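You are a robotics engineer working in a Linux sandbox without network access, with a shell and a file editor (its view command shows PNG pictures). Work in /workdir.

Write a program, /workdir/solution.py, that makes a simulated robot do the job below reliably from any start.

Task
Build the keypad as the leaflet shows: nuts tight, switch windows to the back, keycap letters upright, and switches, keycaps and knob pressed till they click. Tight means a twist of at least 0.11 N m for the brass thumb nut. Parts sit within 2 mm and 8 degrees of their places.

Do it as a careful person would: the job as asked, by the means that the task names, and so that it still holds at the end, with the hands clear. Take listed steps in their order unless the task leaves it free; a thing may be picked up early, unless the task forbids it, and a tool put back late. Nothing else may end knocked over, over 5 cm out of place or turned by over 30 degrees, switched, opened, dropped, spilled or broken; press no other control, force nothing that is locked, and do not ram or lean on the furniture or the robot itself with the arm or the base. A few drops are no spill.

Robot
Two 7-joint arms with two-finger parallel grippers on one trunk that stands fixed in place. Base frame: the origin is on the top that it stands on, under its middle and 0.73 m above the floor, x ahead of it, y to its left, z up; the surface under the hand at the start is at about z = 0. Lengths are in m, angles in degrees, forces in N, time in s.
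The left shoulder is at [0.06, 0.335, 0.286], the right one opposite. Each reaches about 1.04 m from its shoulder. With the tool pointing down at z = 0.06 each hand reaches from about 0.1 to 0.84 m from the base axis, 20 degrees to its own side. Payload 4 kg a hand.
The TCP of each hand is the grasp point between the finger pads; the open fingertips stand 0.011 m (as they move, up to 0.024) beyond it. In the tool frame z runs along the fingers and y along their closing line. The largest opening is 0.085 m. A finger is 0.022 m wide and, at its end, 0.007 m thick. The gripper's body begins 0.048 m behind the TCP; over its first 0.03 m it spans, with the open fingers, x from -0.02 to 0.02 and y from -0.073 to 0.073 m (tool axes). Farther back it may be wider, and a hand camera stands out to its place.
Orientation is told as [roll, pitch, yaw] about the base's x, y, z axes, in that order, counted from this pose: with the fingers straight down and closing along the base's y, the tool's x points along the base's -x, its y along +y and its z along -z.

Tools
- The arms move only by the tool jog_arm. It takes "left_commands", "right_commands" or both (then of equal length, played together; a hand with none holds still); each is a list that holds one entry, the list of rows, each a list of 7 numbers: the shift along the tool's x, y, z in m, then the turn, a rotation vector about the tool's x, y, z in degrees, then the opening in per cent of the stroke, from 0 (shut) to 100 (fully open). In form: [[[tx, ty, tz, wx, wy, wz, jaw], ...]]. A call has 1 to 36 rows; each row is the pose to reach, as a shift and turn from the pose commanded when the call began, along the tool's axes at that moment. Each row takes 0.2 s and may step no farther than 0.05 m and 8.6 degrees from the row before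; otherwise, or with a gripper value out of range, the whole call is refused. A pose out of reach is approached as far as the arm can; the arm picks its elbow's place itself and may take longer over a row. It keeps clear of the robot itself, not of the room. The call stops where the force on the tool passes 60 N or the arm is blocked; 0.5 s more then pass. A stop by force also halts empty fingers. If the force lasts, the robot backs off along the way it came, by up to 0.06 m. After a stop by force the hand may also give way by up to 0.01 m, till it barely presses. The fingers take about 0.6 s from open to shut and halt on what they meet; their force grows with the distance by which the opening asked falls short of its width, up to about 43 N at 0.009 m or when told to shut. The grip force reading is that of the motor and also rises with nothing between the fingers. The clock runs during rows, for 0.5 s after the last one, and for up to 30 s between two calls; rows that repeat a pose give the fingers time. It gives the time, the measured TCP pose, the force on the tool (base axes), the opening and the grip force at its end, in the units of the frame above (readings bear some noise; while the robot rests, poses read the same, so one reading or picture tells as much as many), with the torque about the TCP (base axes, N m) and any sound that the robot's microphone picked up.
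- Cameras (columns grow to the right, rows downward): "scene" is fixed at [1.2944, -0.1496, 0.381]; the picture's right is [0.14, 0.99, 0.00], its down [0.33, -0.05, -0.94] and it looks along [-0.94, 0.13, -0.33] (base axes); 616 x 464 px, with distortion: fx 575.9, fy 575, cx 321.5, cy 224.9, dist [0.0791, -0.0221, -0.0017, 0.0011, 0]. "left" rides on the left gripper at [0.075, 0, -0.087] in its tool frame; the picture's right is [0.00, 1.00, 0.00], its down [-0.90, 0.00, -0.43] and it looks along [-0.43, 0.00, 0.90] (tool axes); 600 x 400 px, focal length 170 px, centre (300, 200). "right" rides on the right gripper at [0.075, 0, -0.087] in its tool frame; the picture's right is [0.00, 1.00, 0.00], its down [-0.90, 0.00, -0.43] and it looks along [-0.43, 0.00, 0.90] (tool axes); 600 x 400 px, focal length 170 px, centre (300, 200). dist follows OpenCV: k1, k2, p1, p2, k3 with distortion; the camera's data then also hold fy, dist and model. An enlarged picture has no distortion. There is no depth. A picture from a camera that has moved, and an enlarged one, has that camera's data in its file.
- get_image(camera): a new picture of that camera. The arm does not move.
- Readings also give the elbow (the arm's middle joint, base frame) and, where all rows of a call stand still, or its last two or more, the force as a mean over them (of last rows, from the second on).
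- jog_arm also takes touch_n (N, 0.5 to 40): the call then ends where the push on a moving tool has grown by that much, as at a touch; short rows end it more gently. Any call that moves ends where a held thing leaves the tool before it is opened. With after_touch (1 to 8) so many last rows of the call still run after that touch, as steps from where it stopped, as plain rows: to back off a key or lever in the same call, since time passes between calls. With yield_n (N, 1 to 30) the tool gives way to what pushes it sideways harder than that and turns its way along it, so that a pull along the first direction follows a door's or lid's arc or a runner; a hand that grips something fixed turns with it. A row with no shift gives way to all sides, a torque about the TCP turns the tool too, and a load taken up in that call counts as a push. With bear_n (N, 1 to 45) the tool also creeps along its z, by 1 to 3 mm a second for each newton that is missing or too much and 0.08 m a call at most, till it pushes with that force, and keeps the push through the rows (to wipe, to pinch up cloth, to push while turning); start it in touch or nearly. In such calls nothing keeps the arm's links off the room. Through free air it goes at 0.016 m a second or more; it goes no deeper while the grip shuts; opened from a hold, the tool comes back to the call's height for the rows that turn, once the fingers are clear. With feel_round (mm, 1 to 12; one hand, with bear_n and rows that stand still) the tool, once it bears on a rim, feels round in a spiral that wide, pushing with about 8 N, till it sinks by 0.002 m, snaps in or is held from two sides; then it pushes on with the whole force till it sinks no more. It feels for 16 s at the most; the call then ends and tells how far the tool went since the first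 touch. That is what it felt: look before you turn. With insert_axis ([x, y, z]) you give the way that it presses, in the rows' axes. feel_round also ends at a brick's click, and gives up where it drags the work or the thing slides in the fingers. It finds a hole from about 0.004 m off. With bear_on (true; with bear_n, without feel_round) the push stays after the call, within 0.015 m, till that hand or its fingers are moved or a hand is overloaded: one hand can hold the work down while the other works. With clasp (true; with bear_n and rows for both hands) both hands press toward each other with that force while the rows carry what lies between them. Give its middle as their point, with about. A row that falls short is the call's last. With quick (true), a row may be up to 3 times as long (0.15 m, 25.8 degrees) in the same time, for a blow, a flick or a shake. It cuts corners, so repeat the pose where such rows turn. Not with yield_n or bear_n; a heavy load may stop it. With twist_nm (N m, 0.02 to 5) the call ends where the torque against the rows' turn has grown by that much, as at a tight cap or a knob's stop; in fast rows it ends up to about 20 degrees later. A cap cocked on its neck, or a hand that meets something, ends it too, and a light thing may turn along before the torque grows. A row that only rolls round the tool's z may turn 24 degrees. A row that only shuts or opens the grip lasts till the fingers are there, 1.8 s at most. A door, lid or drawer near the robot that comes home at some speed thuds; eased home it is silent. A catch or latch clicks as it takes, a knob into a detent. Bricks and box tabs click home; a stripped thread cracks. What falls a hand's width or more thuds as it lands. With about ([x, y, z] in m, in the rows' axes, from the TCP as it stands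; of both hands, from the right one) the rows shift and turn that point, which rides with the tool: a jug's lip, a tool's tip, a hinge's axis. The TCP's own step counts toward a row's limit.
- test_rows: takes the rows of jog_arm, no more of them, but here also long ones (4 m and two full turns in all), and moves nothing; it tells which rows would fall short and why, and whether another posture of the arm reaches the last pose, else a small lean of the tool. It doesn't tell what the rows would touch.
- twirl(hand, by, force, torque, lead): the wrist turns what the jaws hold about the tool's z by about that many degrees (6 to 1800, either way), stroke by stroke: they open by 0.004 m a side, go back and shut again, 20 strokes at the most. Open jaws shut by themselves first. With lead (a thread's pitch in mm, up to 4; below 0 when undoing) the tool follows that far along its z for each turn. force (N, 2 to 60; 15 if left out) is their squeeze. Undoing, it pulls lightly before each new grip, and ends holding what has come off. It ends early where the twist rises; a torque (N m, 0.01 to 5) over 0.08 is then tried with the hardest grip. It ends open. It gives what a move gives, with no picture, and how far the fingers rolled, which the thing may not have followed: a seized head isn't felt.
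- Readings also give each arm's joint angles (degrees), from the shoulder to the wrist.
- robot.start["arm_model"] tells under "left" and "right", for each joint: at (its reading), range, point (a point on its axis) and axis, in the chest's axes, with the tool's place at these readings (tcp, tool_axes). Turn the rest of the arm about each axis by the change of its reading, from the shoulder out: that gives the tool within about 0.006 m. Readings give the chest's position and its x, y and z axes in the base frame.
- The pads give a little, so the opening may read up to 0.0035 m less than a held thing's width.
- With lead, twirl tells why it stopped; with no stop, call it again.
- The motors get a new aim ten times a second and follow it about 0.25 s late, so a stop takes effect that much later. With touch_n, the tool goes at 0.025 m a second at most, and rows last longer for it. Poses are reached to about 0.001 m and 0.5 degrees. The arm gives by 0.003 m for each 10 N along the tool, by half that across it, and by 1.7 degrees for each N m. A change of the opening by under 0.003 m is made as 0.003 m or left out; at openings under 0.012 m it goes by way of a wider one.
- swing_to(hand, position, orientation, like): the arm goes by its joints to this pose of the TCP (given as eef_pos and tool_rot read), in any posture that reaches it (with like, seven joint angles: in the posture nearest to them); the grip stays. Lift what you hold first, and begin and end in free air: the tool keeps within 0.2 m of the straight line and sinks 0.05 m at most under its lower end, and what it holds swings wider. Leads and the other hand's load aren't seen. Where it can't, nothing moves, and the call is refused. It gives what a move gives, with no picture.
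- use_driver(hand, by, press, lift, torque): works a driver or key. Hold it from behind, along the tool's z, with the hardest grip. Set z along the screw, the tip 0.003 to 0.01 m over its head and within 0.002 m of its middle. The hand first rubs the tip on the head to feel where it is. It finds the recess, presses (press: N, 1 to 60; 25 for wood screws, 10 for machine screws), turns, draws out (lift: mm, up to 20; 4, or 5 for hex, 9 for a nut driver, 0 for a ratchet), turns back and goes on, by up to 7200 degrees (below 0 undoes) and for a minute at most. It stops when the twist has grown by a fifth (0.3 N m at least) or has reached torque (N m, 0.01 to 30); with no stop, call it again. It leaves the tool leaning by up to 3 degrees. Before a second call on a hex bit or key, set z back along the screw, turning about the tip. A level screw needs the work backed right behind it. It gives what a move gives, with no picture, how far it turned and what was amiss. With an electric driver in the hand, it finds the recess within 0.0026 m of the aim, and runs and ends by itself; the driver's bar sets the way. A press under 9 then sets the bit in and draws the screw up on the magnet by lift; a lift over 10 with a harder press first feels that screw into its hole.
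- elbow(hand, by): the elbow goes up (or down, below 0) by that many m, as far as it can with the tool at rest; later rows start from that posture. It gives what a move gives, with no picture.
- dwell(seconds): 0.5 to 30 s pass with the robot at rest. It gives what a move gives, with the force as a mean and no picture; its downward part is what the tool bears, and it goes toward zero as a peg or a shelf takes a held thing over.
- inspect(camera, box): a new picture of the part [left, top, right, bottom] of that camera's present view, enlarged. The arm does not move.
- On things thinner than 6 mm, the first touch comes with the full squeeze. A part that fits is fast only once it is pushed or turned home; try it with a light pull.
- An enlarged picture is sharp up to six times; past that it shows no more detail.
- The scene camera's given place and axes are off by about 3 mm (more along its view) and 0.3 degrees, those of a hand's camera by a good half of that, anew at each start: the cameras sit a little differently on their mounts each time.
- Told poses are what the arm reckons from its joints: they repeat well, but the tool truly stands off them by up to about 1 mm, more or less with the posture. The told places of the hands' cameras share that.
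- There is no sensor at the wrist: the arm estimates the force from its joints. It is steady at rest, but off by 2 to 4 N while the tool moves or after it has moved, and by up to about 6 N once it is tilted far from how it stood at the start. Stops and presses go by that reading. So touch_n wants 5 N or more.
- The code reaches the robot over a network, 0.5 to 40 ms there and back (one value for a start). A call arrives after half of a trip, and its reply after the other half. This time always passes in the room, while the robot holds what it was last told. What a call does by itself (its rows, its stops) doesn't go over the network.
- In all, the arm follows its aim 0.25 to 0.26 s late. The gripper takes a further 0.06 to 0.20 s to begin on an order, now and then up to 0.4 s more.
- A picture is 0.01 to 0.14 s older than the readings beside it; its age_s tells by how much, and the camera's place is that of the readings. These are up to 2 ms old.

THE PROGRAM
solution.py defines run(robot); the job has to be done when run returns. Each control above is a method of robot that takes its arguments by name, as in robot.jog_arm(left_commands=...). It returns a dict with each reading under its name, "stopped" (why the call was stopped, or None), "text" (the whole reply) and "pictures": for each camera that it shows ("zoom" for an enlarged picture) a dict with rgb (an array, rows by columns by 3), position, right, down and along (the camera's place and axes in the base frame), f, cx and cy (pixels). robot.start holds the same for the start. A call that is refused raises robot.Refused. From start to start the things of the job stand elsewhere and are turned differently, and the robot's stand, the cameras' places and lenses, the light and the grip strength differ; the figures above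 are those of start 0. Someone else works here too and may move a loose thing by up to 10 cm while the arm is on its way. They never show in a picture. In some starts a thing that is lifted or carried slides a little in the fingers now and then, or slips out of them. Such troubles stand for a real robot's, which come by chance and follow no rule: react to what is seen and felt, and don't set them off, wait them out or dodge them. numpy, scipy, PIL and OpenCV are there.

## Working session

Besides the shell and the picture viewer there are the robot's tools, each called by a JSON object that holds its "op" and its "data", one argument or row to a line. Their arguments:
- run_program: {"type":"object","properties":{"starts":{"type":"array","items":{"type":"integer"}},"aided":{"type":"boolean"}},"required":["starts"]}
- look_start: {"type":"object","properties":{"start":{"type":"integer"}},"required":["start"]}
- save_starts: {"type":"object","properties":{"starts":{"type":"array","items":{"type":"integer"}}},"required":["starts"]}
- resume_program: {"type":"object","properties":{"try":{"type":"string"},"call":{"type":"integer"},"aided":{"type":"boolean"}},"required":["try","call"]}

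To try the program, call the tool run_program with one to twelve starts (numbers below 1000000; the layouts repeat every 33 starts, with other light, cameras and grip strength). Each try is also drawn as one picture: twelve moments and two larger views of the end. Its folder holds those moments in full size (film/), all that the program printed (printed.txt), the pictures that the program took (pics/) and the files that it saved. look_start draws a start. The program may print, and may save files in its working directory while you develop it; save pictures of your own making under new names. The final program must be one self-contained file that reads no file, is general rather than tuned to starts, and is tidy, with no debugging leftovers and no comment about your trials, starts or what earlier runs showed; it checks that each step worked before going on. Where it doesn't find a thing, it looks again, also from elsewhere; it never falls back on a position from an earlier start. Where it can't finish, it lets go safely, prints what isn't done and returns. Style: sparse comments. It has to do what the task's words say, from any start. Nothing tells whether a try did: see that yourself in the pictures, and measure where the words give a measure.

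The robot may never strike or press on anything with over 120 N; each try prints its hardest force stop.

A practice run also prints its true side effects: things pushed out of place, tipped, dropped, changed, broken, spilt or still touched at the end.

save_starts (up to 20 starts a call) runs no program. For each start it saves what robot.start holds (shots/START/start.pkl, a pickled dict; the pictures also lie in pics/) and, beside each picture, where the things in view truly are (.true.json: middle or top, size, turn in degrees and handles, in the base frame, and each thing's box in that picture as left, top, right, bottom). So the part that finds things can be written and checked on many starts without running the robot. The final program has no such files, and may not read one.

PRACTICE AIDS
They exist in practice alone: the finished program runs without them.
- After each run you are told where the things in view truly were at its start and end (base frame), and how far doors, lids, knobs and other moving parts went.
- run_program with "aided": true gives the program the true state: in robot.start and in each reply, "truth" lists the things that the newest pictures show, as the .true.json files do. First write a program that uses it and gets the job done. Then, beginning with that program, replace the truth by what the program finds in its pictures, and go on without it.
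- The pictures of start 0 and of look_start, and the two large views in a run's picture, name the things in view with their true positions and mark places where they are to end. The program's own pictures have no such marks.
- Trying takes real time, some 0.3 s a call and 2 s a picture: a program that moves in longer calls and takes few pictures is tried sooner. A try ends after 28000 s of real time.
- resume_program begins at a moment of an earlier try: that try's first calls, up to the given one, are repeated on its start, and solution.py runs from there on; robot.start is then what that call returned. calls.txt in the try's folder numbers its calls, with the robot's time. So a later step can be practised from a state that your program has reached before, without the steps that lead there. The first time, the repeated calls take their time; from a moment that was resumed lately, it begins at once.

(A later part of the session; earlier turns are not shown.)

```bash
cd /workdir/dev; cat src/00_head.py src/05_boxes.py src/10_shape.py src/15_parts.py
```

```text
"""Builds the keypad: board, plate, two thumb nuts, five switches, five keycaps, knob.

Poses are 4x4 matrices in metres. A part's frame has its origin in the middle of its
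underside, x to the keypad's right, y to its back and z up.
"""
import itertools
from collections import namedtuple
from functools import cache
from operator import itemgetter

import cv2
import numpy as np
from scipy.sparse.csgraph import dijkstra
from scipy.spatial import ConvexHull
from scipy.spatial.transform import Rotation

cv2.setNumThreads(1)

MM = 1e-3
HANDS = ("left", "right")
X, Y, Z = np.eye(3)
DOWN = np.diag([-1.0, 1.0, -1.0, 1.0])
first = itemgetter(0)


class Trouble(Exception):
    """A step did not go as planned."""


# ---------------------------------------------------------------- poses

def pose(p=(0, 0, 0), R=None):
    T = np.eye(4)
    T[:3, 3] = p
    if R is not None:
        T[:3, :3] = R
    return T


def shift(x=0.0, y=0.0, z=0.0):
    return pose((x, y, z))


def rot(vector):
    return cv2.Rodrigues(np.asarray(vector, float))[0]


def turn(axis, degrees):
    return pose(R=rot(np.asarray(axis) * np.radians(degrees)))


def rotvec(R):
    return Rotation.from_matrix(R[:3, :3]).as_rotvec()


def inv(T):
    return pose(-T[:3, :3].T @ T[:3, 3], T[:3, :3].T)


def apply(T, points):
    return np.asarray(points) @ T[:3, :3].T + T[:3, 3]


def norm(v):
    return np.sqrt(np.sum(np.square(v), axis=-1))


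def unit(v):
    return v / np.maximum(norm(v), 1e-12)[..., None]


def ramp(value, low, high):
    return np.clip((value - low) / (high - low), 0, 1)


def wrap(degrees, period=360):
    return (degrees + period / 2) % period - period / 2


def angle(a, b):
    return np.degrees(np.arccos(np.clip(np.dot(a, b), -1, 1)))


def apart(A, B):
    return norm(A[:3, 3] - B[:3, 3]), np.degrees(norm(rotvec(inv(A) @ B)))


def heading(T):
    return np.degrees(np.arctan2(T[1, 0], T[0, 0]))


def flat(x, y, z, yaw):
    return shift(x, y, z) @ turn(Z, yaw)


def swing(a, b):
    """Rotation vector of the shortest turn from direction a to direction b."""
    axis = np.cross(a, b)
    if norm(axis) < 1e-9:
        axis = np.cross(a, Y if abs(a[1]) < 0.9 else X)
    return unit(axis) * np.radians(angle(a, b))


def nudged(T, step, pivot):
    """T shifted by step[:3] and turned by step[3:] about its own point pivot."""
    R = rot(step[3:]) @ T[:3, :3]
    return pose(apply(T, pivot) + step[:3] - R @ pivot, R)
# ---------------------------------------------------------------- clearance

def bulk(x, y, z, radius=0.0):
    """A rounded box from its ranges in mm: a pose whose last row holds half sizes and radius."""
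    ranges = np.array([r if np.ndim(r) else (-r, r) for r in (x, y, z)]) * MM
    box = pose(ranges.mean(1))
    box[3] = [*np.ptp(ranges, axis=1) / 2, radius * MM]
    return box


def rod(a, b, radius):
    box = pose((a + b) / 2, rot(swing(Z, unit(b - a))))
    box[3] = [0, 0, norm(b - a) / 2, radius * MM]
    return box


def placed(T, boxes, margin=0.0):
    boxes = np.reshape(boxes, (-1, 4, 4))
    moved = np.broadcast_to(boxes, T.shape[:-2] + boxes.shape).copy()
    moved[..., :3, :] = T[..., None, :3, :3] @ boxes[:, :3]
    moved[..., :3, 3] += T[..., None, :3, 3]
    moved[..., 3, 3] += margin
    return moved


def joined(*sets):
    return np.concatenate([np.reshape(boxes, (-1, 4, 4)) for boxes in sets])


def hull(box):
    ways = np.array(list(itertools.product((-1, 0, 1), repeat=3)))
    return apply(box, (ways[ways.all(1), None] * box[3, :3] + unit(ways) * box[3, 3]).reshape(-1, 3))


def covered(points, boxes, margin=0.0):
    """Which points lie over or under one of the boxes."""
    return np.any([np.all(np.abs(apply(inv(box), points))[..., :2] < box[3, :2] + margin, -1) for box in boxes], 0)


def lowest(boxes):
    return (boxes[..., 2, 3] - np.sum(np.abs(boxes[..., 2, :3]) * boxes[..., 3, :3], -1) - boxes[..., 3, 3]).min(-1)


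def gaps(boxes, others, enough):
    """For each of the other boxes, its least gap to the first ones, told up to enough."""
    boxes, others = joined(boxes), joined(others)
    local = np.einsum("jki,njk->nji", others[:, :3, :3], boxes[:, None, :3, 3] - others[:, :3, 3])
    outside = local - np.clip(local, -others[:, 3, :3], others[:, 3, :3])
    i, j = np.nonzero(norm(outside) - (norm(boxes[:, 3, :3]) + boxes[:, 3, 3])[:, None] - others[:, 3, 3] < enough)
    A, B = boxes[i], others[j]
    a, b = A[:, :3, :3].transpose(0, 2, 1), B[:, :3, :3].transpose(0, 2, 1)
    axes = np.concatenate([a, b, np.cross(a[:, :, None], b[:, None]).reshape(-1, 9, 3), outside[i, j, None] @ b], 1)
    axes = unit(axes + 1e-9)
    along = np.abs(axes @ (A - B)[:, :3, 3:]) - sum(np.abs(axes @ C[:, :3, :3]) @ C[:, 3, :3, None] for C in (A, B))
    least = np.full(len(others), enough)
    np.minimum.at(least, j, along.max((1, 2)) - A[:, 3, 3] - B[:, 3, 3])
    return least


def clearance(boxes, others, enough=0.01):
    return gaps(boxes, others, enough).min()
# ---------------------------------------------------------------- shapes

# Where two paints meet, the earlier one is the cue for the edge.
PAINTS = ["metal", "red", "yellow", "green", "blue", "purple", "brass", "dark", "light", "shade"]
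FACE = np.dstack(np.meshgrid(*[np.linspace(-10, 10, 301) * MM] * 2, 0))


def oblong(width, depth, z, x=0.0, y=0.0, corner=0.0):
    a, b = width / 2, depth / 2
    half = [(a, -b), (a, b)]
    if corner:
        half = [(a - corner, -b), (a, corner - b), (a, b - corner), (a - corner, b)]
    return np.array([(x + s * u, y + s * v, z) for s in (1, -1) for u, v in half]) * MM


def circle(diameter, z, x=0.0, y=0.0, sides=20):
    a = np.arange(sides) * 2 * np.pi / sides
    radius = diameter / 2 / np.cos(np.pi / sides) ** 0.5
    return np.column_stack([x + radius * np.cos(a), y + radius * np.sin(a), np.full(sides, z)]) * MM


class Shape:
    """A rigid thing as convex solids, with samples along the edges of their faces."""

    def __init__(self, step):
        self.step = step * MM
        self.samples, self.solids, self.planes, self.plane_paints, self.marks = [], [], [], [], []

    def edge(self, a, b, facing, paint, beyond=None, hole=False):
        along = unit(b - a)
        count = max(1, round(norm(b - a) / self.step))
        for u in (np.arange(count) + 0.5) / count:
            self.samples.append((a + u * (b - a), along, facing, np.cross(along, facing),
                                 facing if beyond is None else beyond, beyond is not None, hole, PAINTS.index(paint)))

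    def loft(self, paint, *rings, top=None):
        n, points = len(rings[0]), np.vstack(rings)
        faces = [[k + i, k + (i + 1) % n, k + n + (i + 1) % n, k + n + i]
                 for k in range(0, len(points) - n, n) for i in range(n)]
        faces += [list(range(n))[::-1], list(range(len(points) - n, len(points)))]
        paints = [paint] * (len(faces) - 1) + [top or paint]
        normals = [unit(np.cross(points[f[1]] - points[f[0]], points[f[2]] - points[f[1]])) for f in faces]
        owner = {(a, b): k for k, f in enumerate(faces) for a, b in zip(f, f[1:] + f[:1])}
        for (a, b), k in owner.items():
            other = owner[b, a]
            self.edge(points[a], points[b], normals[k], paints[k], normals[other] if paints[other] == paints[k] else None)
        self.solids.append((points, paint))
        self.planes.append(np.array([[*normal, normal @ points[f[0]]] for normal, f in zip(normals, faces)]))
        self.plane_paints.append(np.array([PAINTS.index(p) for p in paints]))

    def box(self, paint, width, depth, low, high, x=0.0, y=0.0, top=None):
        self.loft(paint, oblong(width, depth, low, x, y), oblong(width, depth, high, x, y), top=top)

    def opening(self, paint, ring, facing=Z):
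        ring = ring[::-1] if facing[2] > 0 else ring
        for a, b in zip(ring, np.roll(ring, -1, 0)):
            self.edge(a, b, facing, paint, hole=True)

    def mark(self, paint, z, width, strokes):
        """Strokes (in tenths of a mm) on the top face or, at z = 0, on the underside."""
        ink = np.zeros(FACE.shape[:2], np.uint8)
        lines = [np.int32(np.reshape(stroke, (-1, 2)) * 24 + 2400) for stroke in strokes]
        ink = cv2.GaussianBlur(np.float32(cv2.polylines(ink, lines, False, 1, round(width * 1.5), shift=4)), (0, 0), 3)
        self.marks.append((z * MM, ink, PAINTS.index(paint)))
        facing, inward = Z if z else -Z, np.dstack([*np.gradient(ink)[::-1], 0 * ink])
        for contour in cv2.findContours(np.uint8(ink > 0.5), cv2.RETR_LIST, cv2.CHAIN_APPROX_NONE)[0]:
            for u, v in contour[::15, 0]:
                point, along = FACE[v, u] + z * MM * Z, unit(np.cross(inward[v, u], facing)) * 0.1 * MM
                self.edge(point - along, point + along, facing, paint, hole=True)

    def creased(self):
        """The same shape for close-ups, in which every sharp edge shows whatever its paint."""
        shape = Shape(0)
        shape.solids, shape.planes = self.solids, self.planes
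        shape.plane_paints = [np.full_like(paints, PAINTS.index("shade")) for paints in self.plane_paints]
        shape.samples = [(at, along, facing, outward, beyond, seam and facing @ beyond > 0.6, hole, PAINTS.index("metal"))
                         for at, along, facing, outward, beyond, seam, hole, _ in self.samples]
        return shape.done()

    def join(self, other, offset):
        self.samples += [(at + offset, *rest) for at, *rest in other.samples]
        self.solids += [(points + offset, paint) for points, paint in other.solids]
        self.planes += [planes + np.outer(planes[:, :3] @ offset, (0, 0, 0, 1)) for planes in other.planes]
        self.plane_paints += other.plane_paints

    def above(self, z):
        """Leaves out the lower edges, which shadows blur."""
        self.samples = [sample for sample in self.samples if sample[0][2] > z * MM]

    def done(self):
        (self.at, self.along, self.facing, self.outward, self.beyond,
         self.seam, self.hole, self.paint) = (np.array(column) for column in zip(*self.samples))
        corners = np.vstack([points for points, _ in self.solids])
        self.corners = corners[ConvexHull(corners).vertices]
        self.middle = (corners.min(0) + corners.max(0)) / 2
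        self.half = np.ptp(corners, axis=0) / 2
        return self

    def cast(self, eye, aims):
        """Distance to, and paint of, the first face on each ray; inf and -1 for a miss."""
        rays = unit(aims - eye)
        distance, paint = np.full(len(rays), np.inf), np.full(len(rays), -1)
        for planes, paints in zip(self.planes, self.plane_paints):
            rate = rays @ planes[:, :3].T
            rate[rate == 0] = 1e-12
            t = (planes[:, 3] - planes[:, :3] @ eye) / rate
            entries = np.where(rate < 0, t, -np.inf)
            entry = entries.max(1)
            hit = (entry < np.where(rate > 0, t, np.inf).min(1)) & (entry < distance) & (entry > 0)
            distance[hit], paint[hit] = entry[hit], paints[entries.argmax(1)[hit]]
        hits = eye + rays * np.minimum(distance, 9)[:, None]
        for z, ink, mark in self.marks:
            u, v = np.int32(np.clip(hits[:, :2] / MM * 15 + 150.5, 0, 300)).T
            paint[(np.abs(hits[:, 2] - z) < 1e-6) & (ink[v, u] > 0.5)] = mark
        return distance, paint


def fingertip(opening):
    """How far the fingertips stand beyond the TCP."""
    return np.sqrt(0.05715 ** 2 - (opening / 2 - 0.0055) ** 2) - 0.0326


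def hand_outline(opening):
    """Convex pieces that cover the gripper in its own camera's picture (tool frame)."""
    tip, inner = fingertip(opening), opening / 2 - 0.9 * MM
    sections = [[(0.0115, inner, inner + 0.008, tip + 0.4 * MM), (0.0115, inner, inner + 0.016, tip - 0.006),
                 (0.0115, inner, inner + 0.016, tip - 0.039)],
                [(0.02, inner, inner + 0.03, tip - 0.038), (0.02, 0.003, 0.07, -0.066)]]
    pieces = [np.array([(sx * x, side * y, z) for x, *ys, z in section for y in ys for sx in (1, -1)])
              for section in sections for side in (1, -1)]
    return pieces + [np.vstack([oblong(44, 60, -48), oblong(74, 80, -80)])]
# ---------------------------------------------------------------- the kit (mm)

KEYS = {"green": (-17.05, -9.525), "yellow": (2, -9.525), "blue": (21.05, -9.525), "red": (2, 9.525),
        "purple": (53, -9.525)}
LETTERS = {"green": (13.3, [(-27, -31, -5, 33, 4, 33, 26, -31), (-16, -10, 20, -11)]),
           "yellow": (12.3, [(19, 23, 10, 30, -12, 31, -24, 20, -19, 7, 17, -4, 22, -18, 12, -30, -13, -30, -25, -21)]),
           "blue": (14, [(-26, 31, -26, -31, 7, -31, 23, -14, 24, 13, 6, 30, -28, 30)]),
           "red": (13.3, [(-41, 30, -22, -33, 0, 31, 23, -33, 42, 31)]),
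           "purple": (8, [(-59, 14, -52, 14, -51, -10, -59, -17, -69, -12), (-38, 14, -38, -12, -27, -17, -15, -11, -15, 14),
                          (-2, -15, 1, 15, 13, -15, 27, 15, 28, -15), (41, -15, 41, 13, 60, 14, 64, 0, 44, -5)])}
STUDS = [(-78, 8), (78, 8)]
ENCODER = (-46, 0)
BASE_TOP = 14
PITCH = 0.8 * MM
SQUARE = (0, 90, 180, 270)


def base_shape():
    shape = Shape(3.1)
    shape.box("dark", 179.4, 55.6, 0, BASE_TOP)
    shape.above(BASE_TOP - 1)
    shape.step = 1.3 * MM
    for stud in STUDS:
        shape.loft("metal", *[circle(d, z, *stud, 12) for d, z in ((5, BASE_TOP), (5, 29.3), (2.6, 31))])
    return shape.done()


def board_shape():
    shape = Shape(3.1)
    shape.box("green", 176, 52, 0, 1.6)
    for hole in STUDS + list(KEYS.values()):
        shape.opening("metal", circle(5.1, 1.6, *hole, 12))
    shape.box("metal", 11.8, 11.8, 1.6, 7.6, *ENCODER)
    shape.loft("metal", *[circle(d, z, *ENCODER, 12) for d, z in ((6, 7.6), (6, 19), (4, 20))])
    return shape.done()


def plate_shape():
    shape = Shape(3.1)
    shape.box("shade", 176, 52, 0, 5, top="light")
    for hole in [ENCODER, *KEYS.values()]:
        shape.opening("light", oblong(14.1, 14.1, 5, *hole))
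    for hole in STUDS:
        shape.opening("light", circle(5, 5, *hole, 12))
    return shape.done()


def block_shape():
    shape = Shape(3.1)
    shape.box("dark", 236, 95, 0, 14)
    shape.above(13)
    return shape.done()


def nut_shape():
    shape = Shape(1.3)
    shape.loft("metal", circle(15.85, 0), circle(15.85, 12), top="brass")
    shape.opening("metal", circle(5.4, 12))
    shape.opening("metal", circle(7.4, 0), -Z)
    return shape.done()


def switch_shape(colour):
    shape = Shape(1.3)
    shape.loft(colour, circle(1, 0, sides=6), circle(3.8, 1.6, sides=6), circle(3.8, 3, sides=6))
    shape.loft(colour, oblong(11.5, 11.5, 3), oblong(13.9, 13.9, 4.6), oblong(13.9, 13.9, 7.8))
    shape.box(colour, 15.6, 15.6, 7.8, 8.6)
    shape.loft(colour, oblong(14.3, 14.3, 8.6), oblong(12.7, 12.7, 14))
    for pin in ((-3.81, 2.54), (2.54, 5.08)):
        shape.box("light", 1, 1, 0, 3, *pin)
    shape.box("light", 8.1, 3.75, 11.5, 14.3, 0, 5)
    shape.box("dark", 4.04, 1.26, 14, 18.1)
    shape.box("dark", 1.26, 4.04, 14, 18.1)
    return shape.done()


def cap_shape(colour):
    shape, wider = Shape(1.3), 4.76 * (colour == "purple")
    shape.loft(colour, *[oblong(d + wider, d, z, corner=0.45) for d, z in ((17.45, 0), (17.45, 4.2), (14.2, 10.3))])
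    shape.mark("dark" if colour == "yellow" else "light", 10.3, *LETTERS[colour])
    shape.mark("dark", 0, 20, [(-11, -11, 11, -11, 11, 11, -11, 11, -11, -11, 11, 11)])
    return shape.done()


def knob_shape():
    shape = Shape(1.3)
    shape.loft("metal", *[circle(d, z, sides=24) for d, z in ((20.9, 0), (20.5, 15.2), (19.7, 16))])
    shape.mark("dark", 0, 62, [(0, 0, 0, 0)])
    return shape.done()


def pads_shape(opening):
    """The finger pads in the tool frame, with only those edges that stand free in the hand's picture."""
    shape, tip, inner = Shape(0.5), fingertip(opening) / MM + 0.15, opening / 2 / MM + 0.1
    side = [(10.85, tip - 37.3)] + [(6.55 + 4.3 * np.cos(a), tip - 4.3 + 4.3 * np.sin(a))
                                    for a in np.linspace(0, np.pi / 2, 5)]
    profile = side + [(-x, z) for x, z in side[::-1]]
    for faces in ((inner + 6.7, inner), (-inner, -inner - 6.7)):
        shape.loft("dark", *[np.array([(x, y, z) for x, z in profile]) * MM for y in faces])
    shape.samples = [s for s in shape.samples if s[0][2] / MM > tip - (35 if s[0][0] < 0 else 10)]
    return shape.done()


def pinches(width, yaws, centre, face, pitches, depths, offsets=(0,), extra=0.0):
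    """Grips on two opposite faces of the given half sizes: tool pose, width and cost of each."""
    points = np.array([(u, 0, v) for u in np.linspace(-1, 1, 9) * face[0] for v in np.linspace(-1, 1, 7) * face[1]]) * MM
    tip, grips = fingertip(width * MM), []
    for pitch, depth, offset in itertools.product(pitches, depths, offsets):
        tool = turn(Y, pitch) @ DOWN @ shift(offset * MM, 0, depth * MM - tip)
        x, _, z = apply(inv(tool), points).T
        held = np.mean((np.abs(x) < 0.0105) & (z < tip))
        cost = extra + 3 * (1 - held) + abs(offset) / 8 + abs(wrap(pitch, 90)) / 30
        if held > 0.2:
            grips += [(pose(np.array(centre) * MM) @ turn(Z, yaw) @ tool, width * MM, cost) for yaw in yaws]
    return grips


class Part:
    """seat is its place on the base, at is where it was last seen, known is whether that was from close by.

    tilts are the ways it can lie, from upright to the worst; twins are the turns that leave it the same;
    proud is how far it stands over its seat before it is pressed or screwed down.
    """

    def __init__(self, name, paint, shape, seat, grips, proud=0, tilts=(0,), twins=(np.eye(4),)):
        self.name, self.kind, self.paint, self.shape = name, name.split()[-1], paint, shape
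        self.seat, self.proud = pose(np.array(seat) * MM), proud * MM
        self.grips, self.widths, self.costs = (np.array(column) for column in zip(*grips))
        self.tilts, self.twins, self.sides = tilts, np.array(twins), (0,) if len(twins) > 1 else SQUARE
        self.rests = [self.lying(tilt, side) for tilt in tilts for side in (self.sides if tilt % 180 else (0,))]
        self.bulk = np.array([bulk(*np.c_[points.min(0), points.max(0)] / MM) for points, _ in shape.solids])
        self.straight = self.grips[:, 2, 2] < -0.999
        self.small = shape.half[0] < 0.02
        self.detail = shape.creased() if self.small else shape
        self.at, self.missed_at, self.known, self.mounted, self.done = None, None, False, False, False

    def lying(self, tilt, side=0):
        """Its pose when it lies with that tilt over the origin."""
        T = turn(X, tilt) @ turn(Z, side) @ pose(-self.shape.middle)
        return shift(z=-self.foot(T)) @ T

    def foot(self, T):
        return apply(T, self.shape.corners)[:, 2].min()

    @property
    def middle(self):
        return apply(self.at, self.shape.middle)

    def missing(self, T):
        """Notes that it is not at the pose where it should be."""
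        self.at, self.missed_at = None, apply(T, self.shape.middle)
        self.known = self.mounted = self.done = False
        return Trouble(f"the {self.name} is not where it should be")


def kit():
    """The base, then the parts in the leaflet's order."""
    slants, any_pitch = range(-60, 61, 10), range(-180, 180, 10)
    offsets, round_twins = (0, -2.5, 2.5, -6, 6, -9, 9), [turn(Z, a) for a in range(0, 360, 15)]
    plate_top = BASE_TOP + 1.6 + 5

    def by_sides(width, height, half, depths):
        return [grip for x in range(-75, 76, 15)
                for grip in pinches(width, (0, 180), (x, 0, height), (8, half), slants, depths, (0, -7, 7), abs(x) / 25)]

    def cap_grips(wider):
        return [grip for yaws, more in (((0, 180), 0), ((90, 270), wider))
                for grip in pinches(17.45 + more, yaws, (0, 0, 2.6), (7, 1.6), any_pitch, (0.5, 1.6, 3.5, 6), offsets)]

    nut_grips = pinches(16.2, (0,), (0, 0, 7), (2, 5), any_pitch, (1.5, 3, 5.5), offsets)
    switch_grips = (pinches(15.6, SQUARE, (0, 0, 11), (6, 1.5), (0,), (2.2,), offsets)
                    + pinches(15.6, SQUARE, (0, 0, 8.4), (7, 0.3), any_pitch, (2, 4, 6), offsets))
    return [
        Part("base", "dark", base_shape(), (0, 0, 0), by_sides(56, 8, 5, (2, 5.5))),
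        Part("board", "green", board_shape(), (0, 0, BASE_TOP),
             pinches(11.8, SQUARE, (*ENCODER, 5), (5.5, 2.5), slants, (0, 1, 2.4), offsets)),
        Part("plate", "light", plate_shape(), (0, 0, BASE_TOP + 1.6), by_sides(52, 3, 2, (0.7, 2, 4))),
        *[Part(f"{side} nut", "brass", nut_shape(), (*stud, plate_top), nut_grips, 4.4, (0, 90, 180), round_twins)
          for side, stud in zip(HANDS, STUDS)],
        *[Part(f"{colour} switch", colour, switch_shape(colour), (*key, plate_top - 7.8), switch_grips, 1.2, (0, 30, 104, 142))
          for colour, key in KEYS.items()],
        *[Part(f"{colour} keycap", colour, cap_shape(colour), (*key, plate_top + 6.1),
               cap_grips(4.76 * (colour == "purple")), 1.7, (0, 105, 180)) for colour, key in KEYS.items()],
        Part("knob", "metal", knob_shape(), (*ENCODER, plate_top + 2.1),
             pinches(20.8, (0,), (0, 0, 9), (2, 6), any_pitch, (2, 4, 7), offsets), 1.7, (0, 90, 180), round_twins)]
```

```bash
cd /workdir/dev; cat src/20_fit.py src/25_chart.py
```

```text
# ---------------------------------------------------------------- pictures

HUES = {"red": (-32, 12), "yellow": (30, 68), "brass": (22, 62), "wood": (12, 38),
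        "green": (105, 172), "blue": (195, 236), "purple": (248, 300)}


class View:
    """A picture with the camera's pose (x right, y down, z along)."""

    def __init__(self, picture, mount, white, tool=None, opening=None):
        axes = np.stack([picture[k] for k in ("right", "down", "along")], 1)
        self.told = pose(picture["position"], Rotation.from_matrix(axes).as_matrix())
        self.place = self.told @ mount
        self.f = picture["f"]
        self.centre = np.array([picture["cx"], picture["cy"]]) - 0.5
        self.rgb = cv2.GaussianBlur(np.float32(picture["rgb"]), (0, 0), 0.7) / np.float32(white)
        self.size = np.array(self.rgb.shape[1::-1])
        self.grey = self.rgb.mean(2)
        self.hue, saturation, value = cv2.split(cv2.cvtColor(self.rgb, cv2.COLOR_RGB2HSV))
        self.saturation = saturation * value / (value + 8)
        self.glare = ramp(np.float32(picture["rgb"][..., :2].min(2)), 235, 250)
        self.maps = {}
        self.free = np.ones(self.grey.shape, np.uint8)
        self.tool = tool
        if tool is not None:
            for corners in hand_outline(opening):
                self.cover(apply(tool, corners))

    def project(self, points):
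        q = (np.asarray(points) - self.place[:3, 3]) @ self.place[:3, :3]
        return self.centre + self.f * q[..., :2] / np.maximum(q[..., 2:], 1e-3)

    def ray(self, pixels):
        q = (np.asarray(pixels, float) - self.centre) / self.f
        return unit(np.concatenate([q, np.ones_like(q[..., :1])], -1) @ self.place[:3, :3].T)

    def on_level(self, pixels, z):
        ray = self.ray(pixels)
        return self.place[:3, 3] + ray * (z - self.place[2, 3]) / np.minimum(ray[..., 2:], -1e-3)

    def fill(self, image, points, value):
        hull = cv2.convexHull(np.int32(np.clip(self.project(points), -4000, 4000) * 16))
        cv2.fillConvexPoly(image, hull, value, shift=4)

    def cover(self, points):
        self.fill(self.free, points, 0)

    def sample(self, image, pixels):
        pixels = np.float32(pixels)
        grid = pixels.reshape(-1, pixels.shape[-2], 2)
        return cv2.remap(image, grid, None, cv2.INTER_LINEAR).reshape(pixels.shape[:-1] + image.shape[2:])

    def shows(self, pixels):
        return self.sample(self.free, pixels) > 0

    def paper(self):
        warmth = cv2.GaussianBlur(np.log((self.rgb[..., 0] + 1) / (self.rgb[..., 2] + 1)), (0, 0), 1)
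        return ramp(warmth, 0.02, 0.07) * ramp(warmth, 0.2, 0.15) * ramp(self.grey, 100, 140)

    def likeness(self, paint):
        """Per pixel, a measure that is higher on that paint than beside it."""
        if paint not in self.maps:
            if paint in HUES:
                low, high = HUES[paint]
                inside = (high - low) / 2 - np.abs(wrap(self.hue - (low + high) / 2))
                self.maps[paint] = np.maximum(ramp(inside, -4, 4) * ramp(self.saturation, 0.1, 0.4),
                                              self.glare * (paint == "brass"))
            else:
                self.maps[paint] = np.log(self.grey + 8) * (2.5 if paint == "light" else -1.5)
        return self.maps[paint]


# ---------------------------------------------------------------- fitting shapes to pictures

def outline(shape, T, view, screens=()):
    """Samples of the shape's edges at which the picture should change its paint."""
    eye = apply(inv(T), view.place[:3, 3])
    sight = unit(eye - shape.at)
    hidden_seam = shape.seam & (np.sum(shape.beyond * sight, 1) > 0)
    index = np.flatnonzero((np.sum(shape.facing * sight, 1) > 0) & ~hidden_seam)
    if len(index):
        index = index[view.shows(view.project(apply(T, shape.at[index])))]
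    if not len(index):
        return index, np.zeros((0, 2)), np.zeros(0, int)
    at, sight = shape.at[index], sight[index]
    across = unit(np.cross(shape.along[index], sight))
    across *= np.sign(np.sum(across * shape.outward[index], 1))[:, None]
    reach = norm(eye - at)
    inner, _ = shape.cast(eye, at - 0.02 * MM * shape.outward[index])
    outer, paint = shape.cast(eye, at + across * (2.5 * reach / view.f)[:, None])
    paint[shape.hole[index]] = -1
    keep = (inner > reach - 0.1 * MM) & (paint != shape.paint[index])
    keep &= shape.hole[index] | (outer > reach - 1.5 * MM)
    for other, S in screens:
        to_other = inv(S) @ T
        for side in (-2, 2):
            aim = at + across * (side * reach / view.f)[:, None]
            keep &= other.cast(apply(to_other, eye), apply(to_other, aim))[0] > reach - 1.5 * MM
    pixels = view.project(apply(T, at))
    tangent = unit(view.project(apply(T, at + 0.1 * MM * shape.along[index])) - pixels)
    normal = tangent[:, ::-1] * [1, -1]
    normal *= np.sign(np.sum(normal * (view.project(apply(T, at + 0.1 * MM * across)) - pixels), 1))[:, None]
    return index[keep], normal[keep], paint[keep]


def match_edges(shape, T, view, span, screens=()):
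    """For each visible edge sample: its index, image normal, the edge found and its strength."""
    index, normal, beside = outline(shape, T, view, screens)
    if not len(index):
        return index, normal, normal, np.zeros(0)
    pixels = view.project(apply(T, shape.at[index]))
    steps = np.arange(-span - 2, span + 3)
    line = pixels[:, None] + steps[None, :, None] * normal[:, None]
    lines = [line + k * (normal[:, ::-1] * [1, -1])[:, None] for k in (-1.2, 0, 1.2)]

    def profile(image, rows=slice(None)):
        return sum(view.sample(image, each[rows]) for each in lines) / 3

    rgb = profile(view.rgb)
    slope = norm(rgb[:, 2:] - rgb[:, :-2])
    level = rgb[:, 2:-2].mean(2) + 15
    score = np.minimum(slope[:, 1:-1] / level / 0.08, 1)
    own = shape.paint[index]
    cue = np.where((beside >= 0) & (beside < own), beside, own)
    for paint in np.unique(cue):
        rows = cue == paint
        if PAINTS[paint] == "metal":
            score[rows] = np.tanh(slope[rows, 1:-1] / level[rows] / 0.15)
        elif PAINTS[paint] == "shade":
            score[rows] = 0
        else:
            like = profile(view.likeness(PAINTS[paint]), rows)
            drop = (like[:, :-4] - like[:, 4:]) * np.where(own[rows] == paint, 1, -1)[:, None]
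            score[rows] *= np.tanh(np.maximum(drop, 0) / 0.5)
    free = view.shows(line)
    score *= (slope[:, 1:-1] >= slope[:, :-2]) & (slope[:, 1:-1] > slope[:, 2:]) & free[:, :-4] & free[:, 4:]
    best = np.argmax(score * np.exp(-0.7 * (steps[2:-2] / span) ** 2), 1)
    rows = np.arange(len(index))
    a, b, c = (slope[rows, best + k] for k in range(3))
    offset = best - span + np.clip(0.5 * (c - a) / np.maximum(2 * b - a - c, 1e-6), -0.5, 0.5)
    keep = (cue != PAINTS.index("shade")) & free[:, span] & free[:, span + 4]
    return index[keep], normal[keep], (pixels + offset[:, None] * normal)[keep], score[rows, best][keep]


def edge_terms(shape, T, view, match):
    """Residuals in pixels, their gradients by each point's position, and the points."""
    index, normal, found, _ = match
    points = apply(T, shape.at[index])
    pixels = view.project(points)
    depth = (points - view.place[:3, 3]) @ view.place[:3, 2]
    gradient = np.column_stack([normal * view.f, -np.sum(normal * (pixels - view.centre), 1)]) / depth[:, None]
    return np.sum((pixels - found) * normal, 1), gradient @ view.place[:3, :3].T, points


def fit(shape, guess, views, spread, reach=3 * MM, axes=np.eye(3), screens=(), start=None):
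    """Refines a pose on the pictures' edges; gives it with the share of edges that agree.

    spread is how far the guess may be off along and about the given axes (mm, degrees).
    """
    frame = np.kron(np.eye(2), axes.T) / np.r_[np.array(spread[:3]) * MM, np.radians(spread[3:])][:, None]
    T = guess if start is None else start
    scales = [view.f / norm(view.place[:3, 3] - apply(T, shape.middle)) for view in views]
    for share in (1, 0.7, 0.4, 0.2, 0, 0):
        spans = [int(np.clip(reach * share * scale, 3, 40)) for scale in scales]
        matches = [match_edges(shape, T, view, span, screens) for view, span in zip(views, spans)]
        for sharp in (0.5, 0.25, 0.15):
            middle = apply(T, shape.middle)
            H = frame.T @ frame
            g = H @ np.r_[middle - apply(guess, shape.middle), rotvec(T @ inv(guess))]
            for view, match, span in zip(views, matches, spans):
                residual, gradient, points = edge_terms(shape, T, view, match)
                J = np.hstack([gradient, np.cross(points - middle, gradient)])
                weight = match[3] / (1 + (residual / (span * sharp)) ** 2) ** 2 / span
                H = H + J.T @ (J * weight[:, None])
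                g = g + J.T @ (weight * residual)
            T = nudged(T, -np.linalg.solve(H, g), shape.middle)
    agree = [(np.abs(edge_terms(shape, T, view, match)[0]) < 1.5) & (match[3] > 0.2)
             for view, match in zip(views, matches)]
    agree = np.concatenate(agree)
    return T, agree.sum() / max(len(agree), 25)


class Patch:
    """The paints in a picture around a point, to be compared with those of a shape."""

    def __init__(self, view, point, paint):
        self.view, self.eye, self.paint = view, view.place[:3, 3], paint
        self.grid = np.dstack(np.mgrid[-33:34, -33:34] * 0.8 * MM) @ rot(swing(Z, unit(point - self.eye)))[:, :2].T
        value, coloured = view.rgb.max(2), view.likeness(paint if paint in HUES else "red")
        near = view.project(point + self.grid)
        value = value / np.average(view.sample(value, near) + 1, weights=view.sample(coloured, near) ** 4 + 1e-9)
        dark = ramp(value, 0.65, 0.4)
        self.evidence = (2 * np.dstack([coloured, dark, (1 - coloured) * (1 - dark)]) - 1) * view.free[..., None]
        self.evidence = np.float32(self.evidence)

    def compare(self, shape, T):
        """What is seen around the shape's middle, and what should be seen there."""
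        grid = apply(T, shape.middle) + self.grid
        inner = grid[14:-14, 14:-14]
        paints = shape.cast(apply(inv(T), self.eye), apply(inv(T), inner.reshape(-1, 3)))[1].reshape(inner.shape[:2])
        dark, light = paints == PAINTS.index("dark"), paints == PAINTS.index("light")
        wanted = np.dstack([(paints >= 0) & ~dark & ~light, 2 * dark, 2 * light])
        return self.view.sample(self.evidence, self.view.project(grid)), np.float32(wanted)

    def likeliest(self, shape, guesses, count):
        if self.paint not in HUES:
            return guesses[::2] + guesses[-1:]
        scored = []
        for T in guesses:
            _, score, _, (u, v) = cv2.minMaxLoc(cv2.matchTemplate(*self.compare(shape, T), cv2.TM_CCORR))
            scored.append((score, pose(self.grid[v + 19, u + 19]) @ T))
        return [T for _, T in sorted(scored, key=first)[-count:]]

    def rate(self, shape, T):
        """How much paint the shape accounts for, and what share of the shape is borne out."""
        if self.paint not in HUES:
            return 1, 1
        seen, wanted = self.compare(shape, T)
        votes = seen[14:-14, 14:-14] * wanted
        return votes.sum(), votes.sum() / max(np.abs(votes).sum(), 100)


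def read_letter(part, T, view):
    """A keycap's pose, turned so that its letter is the way up that the picture shows."""
    if part.kind != "keycap" or angle(T[:3, 2], unit((view.place - T)[:3, 3])) > 65:
        return T
    z, ink, paint = part.shape.marks[0]
    image = view.rgb.min(2) if PAINTS[paint] == "light" else -view.rgb.max(2)

    def likeness(S):
        face = view.sample(image, view.project(apply(S, FACE + z * Z)))
        wide = 30 if part.paint == "purple" else 60
        return cv2.matchTemplate(face[67:-67, wide - 8:8 - wide], ink[75:-75, wide:-wide], cv2.TM_CCOEFF_NORMED).max()

    return max((T @ turn(Z, side) for side in part.sides[::1 + (part.paint == "purple")]), key=likeness)
# ---------------------------------------------------------------- the table from above

LEAFLET = placed(shift(y=-0.0965) @ turn(X, 62), bulk(210, (0, 300), (-170, 0)))
WALL = 0.12
BLOCK = bulk(118, 47.5, (0, 14))
REST = joined([bulk((-54, -44), 72, (0, 16)), bulk((44, 54), 72, (0, 16)), bulk(44, 5, (0, 16))])


def framed(x, y):
    """Pattern for an oblong of these half sizes (mm) that stands out along all its sides."""
    pattern = [(0.4, (-x, x), (-y, y))]
    for side, (weight, near, far) in itertools.product((1, -1), ((0.15, -8, -1), (-0.25, 2, 9))):
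        pattern += [(weight, sorted((side * (x + near), side * (x + far))), (-y, y)),
                    (weight, (-x, x), sorted((side * (y + near), side * (y + far))))]
    return pattern


class Spot:
    """Something small that has been seen but not yet told apart."""

    def __init__(self, point, paint, strength):
        self.point, self.paint, self.strength = point, paint, strength


class Chart:
    """Pictures laid onto the table, so that only what lies low agrees between them."""

    CELL = 2.5 * MM

    def __init__(self, views, level, area):
        xs, ys = (np.arange(low, high, self.CELL) for low, high in zip(*area))
        self.points = np.stack(np.broadcast_arrays(xs[:, None], ys, level), -1)
        self.views = [(view, np.float32(view.project(self.points))) for view in views]

    def stack(self, measure, hidden=()):
        """A measure in each picture, sorted; nan where a picture doesn't show the cell."""
        stack = []
        for view, pixels in self.views:
            free = view.free.copy()
            for box in hidden:
                view.fill(free, np.clip(hull(box), (-9, -9, 0), (9, 9, view.place[2, 3] - 0.05)), 0)
            stack.append(np.where(view.sample(free, pixels), view.sample(np.float32(measure(view)), pixels), np.nan))
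        return np.sort(np.stack(stack, -1))

    def layer(self, measure, hidden=()):
        stack = self.stack(measure, hidden)
        count = np.isfinite(stack).sum(-1)
        return np.take_along_axis(stack, np.stack([(count - 1) // 2, count // 2], -1), -1).mean(-1)

    def leaflet(self, hidden):
        """Its foot is a straight edge of paper, behind which the pictures disagree."""
        paper, grey = self.stack(View.paper, hidden), self.stack(lambda view: view.grey + 8, hidden)
        layer = (paper[..., 0] + np.fmax.reduce(paper, -1) + ramp(np.fmax.reduce(grey, -1) / grey[..., 0], 1.25, 1.6)) / 2
        pattern = [(1, (-205, 205), (-91, -82)), (-1, (-205, 205), (-112, -97)),
                   (1, (-190, 190), (-80, 60)), (-1, (-205, 205), (-200, -112))]
        for side in (1, -1):
            pattern += [(0.3, sorted((side * 170, side * 205)), (-91, -78)), (-0.3, sorted((side * 220, side * 260)), (-95, -78))]
        eyes = np.array([view.place[:3, 3] for view, _ in self.views])
        return self.match(layer, pattern, range(-210, 31, 5), lambda back: self.points @ back + WALL > max(eyes @ back))

    def table(self, hidden):
        """The area, cut back to the grey top."""
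        saturation = self.layer(lambda view: view.saturation, hidden)
        area = []
        for axis, (line, inside) in enumerate(((self.points[:, 0, 0], 0.25), (self.points[0, :, 1], 0))):
            beyond = np.sum(saturation > 0.15, 1 - axis) > np.maximum(0.75 * np.isfinite(saturation).sum(1 - axis), 100)
            beyond[[0, -1]] = True
            area.append((line[beyond & (line < inside)].max() + 0.01, line[beyond & (line > inside)].min() - 0.01))
        return np.transpose(area)

    def match(self, layer, pattern, yaws=range(0, 180, 5), allowed=lambda back: True):
        """The best place for a pattern of weighted oblongs, with its score."""
        reach = np.ceil(max(np.hypot(np.abs(x).max(), np.abs(y).max()) for _, x, y in pattern) * MM / self.CELL)
        grid = np.mgrid[-reach:reach + 1, -reach:reach + 1] * self.CELL / MM
        layer = np.float32(np.nan_to_num(layer))

        def at(yaw):
            x, y = np.tensordot(turn(Z, -yaw)[:2, :2], grid, 1)
            boxes = [(weight, (x > xs[0]) & (x < xs[1]) & (y > ys[0]) & (y < ys[1])) for weight, xs, ys in pattern]
            scores = cv2.filter2D(layer, -1, sum(weight * box / box.sum() for weight, box in boxes),
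                                  borderType=cv2.BORDER_CONSTANT) * allowed(turn(Z, yaw)[:3, 1])
            return scores.max(), yaw, scores.argmax()

        rough = max(map(at, yaws))[1]
        score, yaw, cell = max(map(at, rough + np.arange(-3, 4)))
        return flat(*self.points.reshape(-1, 3)[cell, :2], 0, yaw), score

    def spots(self, paint, hidden):
        def blur(layer, size):
            return cv2.GaussianBlur(np.float32(np.nan_to_num(layer)), (0, 0), size * MM / self.CELL)

        if paint == "metal":
            grey = np.log(self.layer(lambda view: view.grey, hidden) + 8)
            cells = np.indices(grey.shape)[::-1].transpose(1, 2, 0)
            inner, outer, far = (np.array([cv2.remap(grey, np.float32(cells + way[:2] / self.CELL), None, cv2.INTER_LINEAR)
                                           for way in circle(size, 0, sides=12)]) for size in (16, 26, 36))
            steps = np.sort(ramp(np.nan_to_num(inner - outer - np.fmax(outer - far, 0)), 0, 0.15), 0)
            plain = blur(self.layer(lambda view: view.saturation), 6) < 0.15
            score = np.pad((blur(steps[2:8].mean(0), 1) * plain)[8:-8, 8:-8], 8)
        else:
            layer = self.layer(lambda view: view.likeness(paint), hidden)
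            score = blur(layer, 4) - 1.5 * blur(layer, 25) / np.maximum(blur(np.isfinite(layer), 25), 0.1)
        peaks = (score > 0.3) & (score == cv2.dilate(score, np.ones((9, 9))))
        spots = [Spot(point, paint, strength) for point, strength in zip(self.points[peaks], score[peaks])]
        return sorted(spots, key=lambda spot: -spot.strength)[:6]
```

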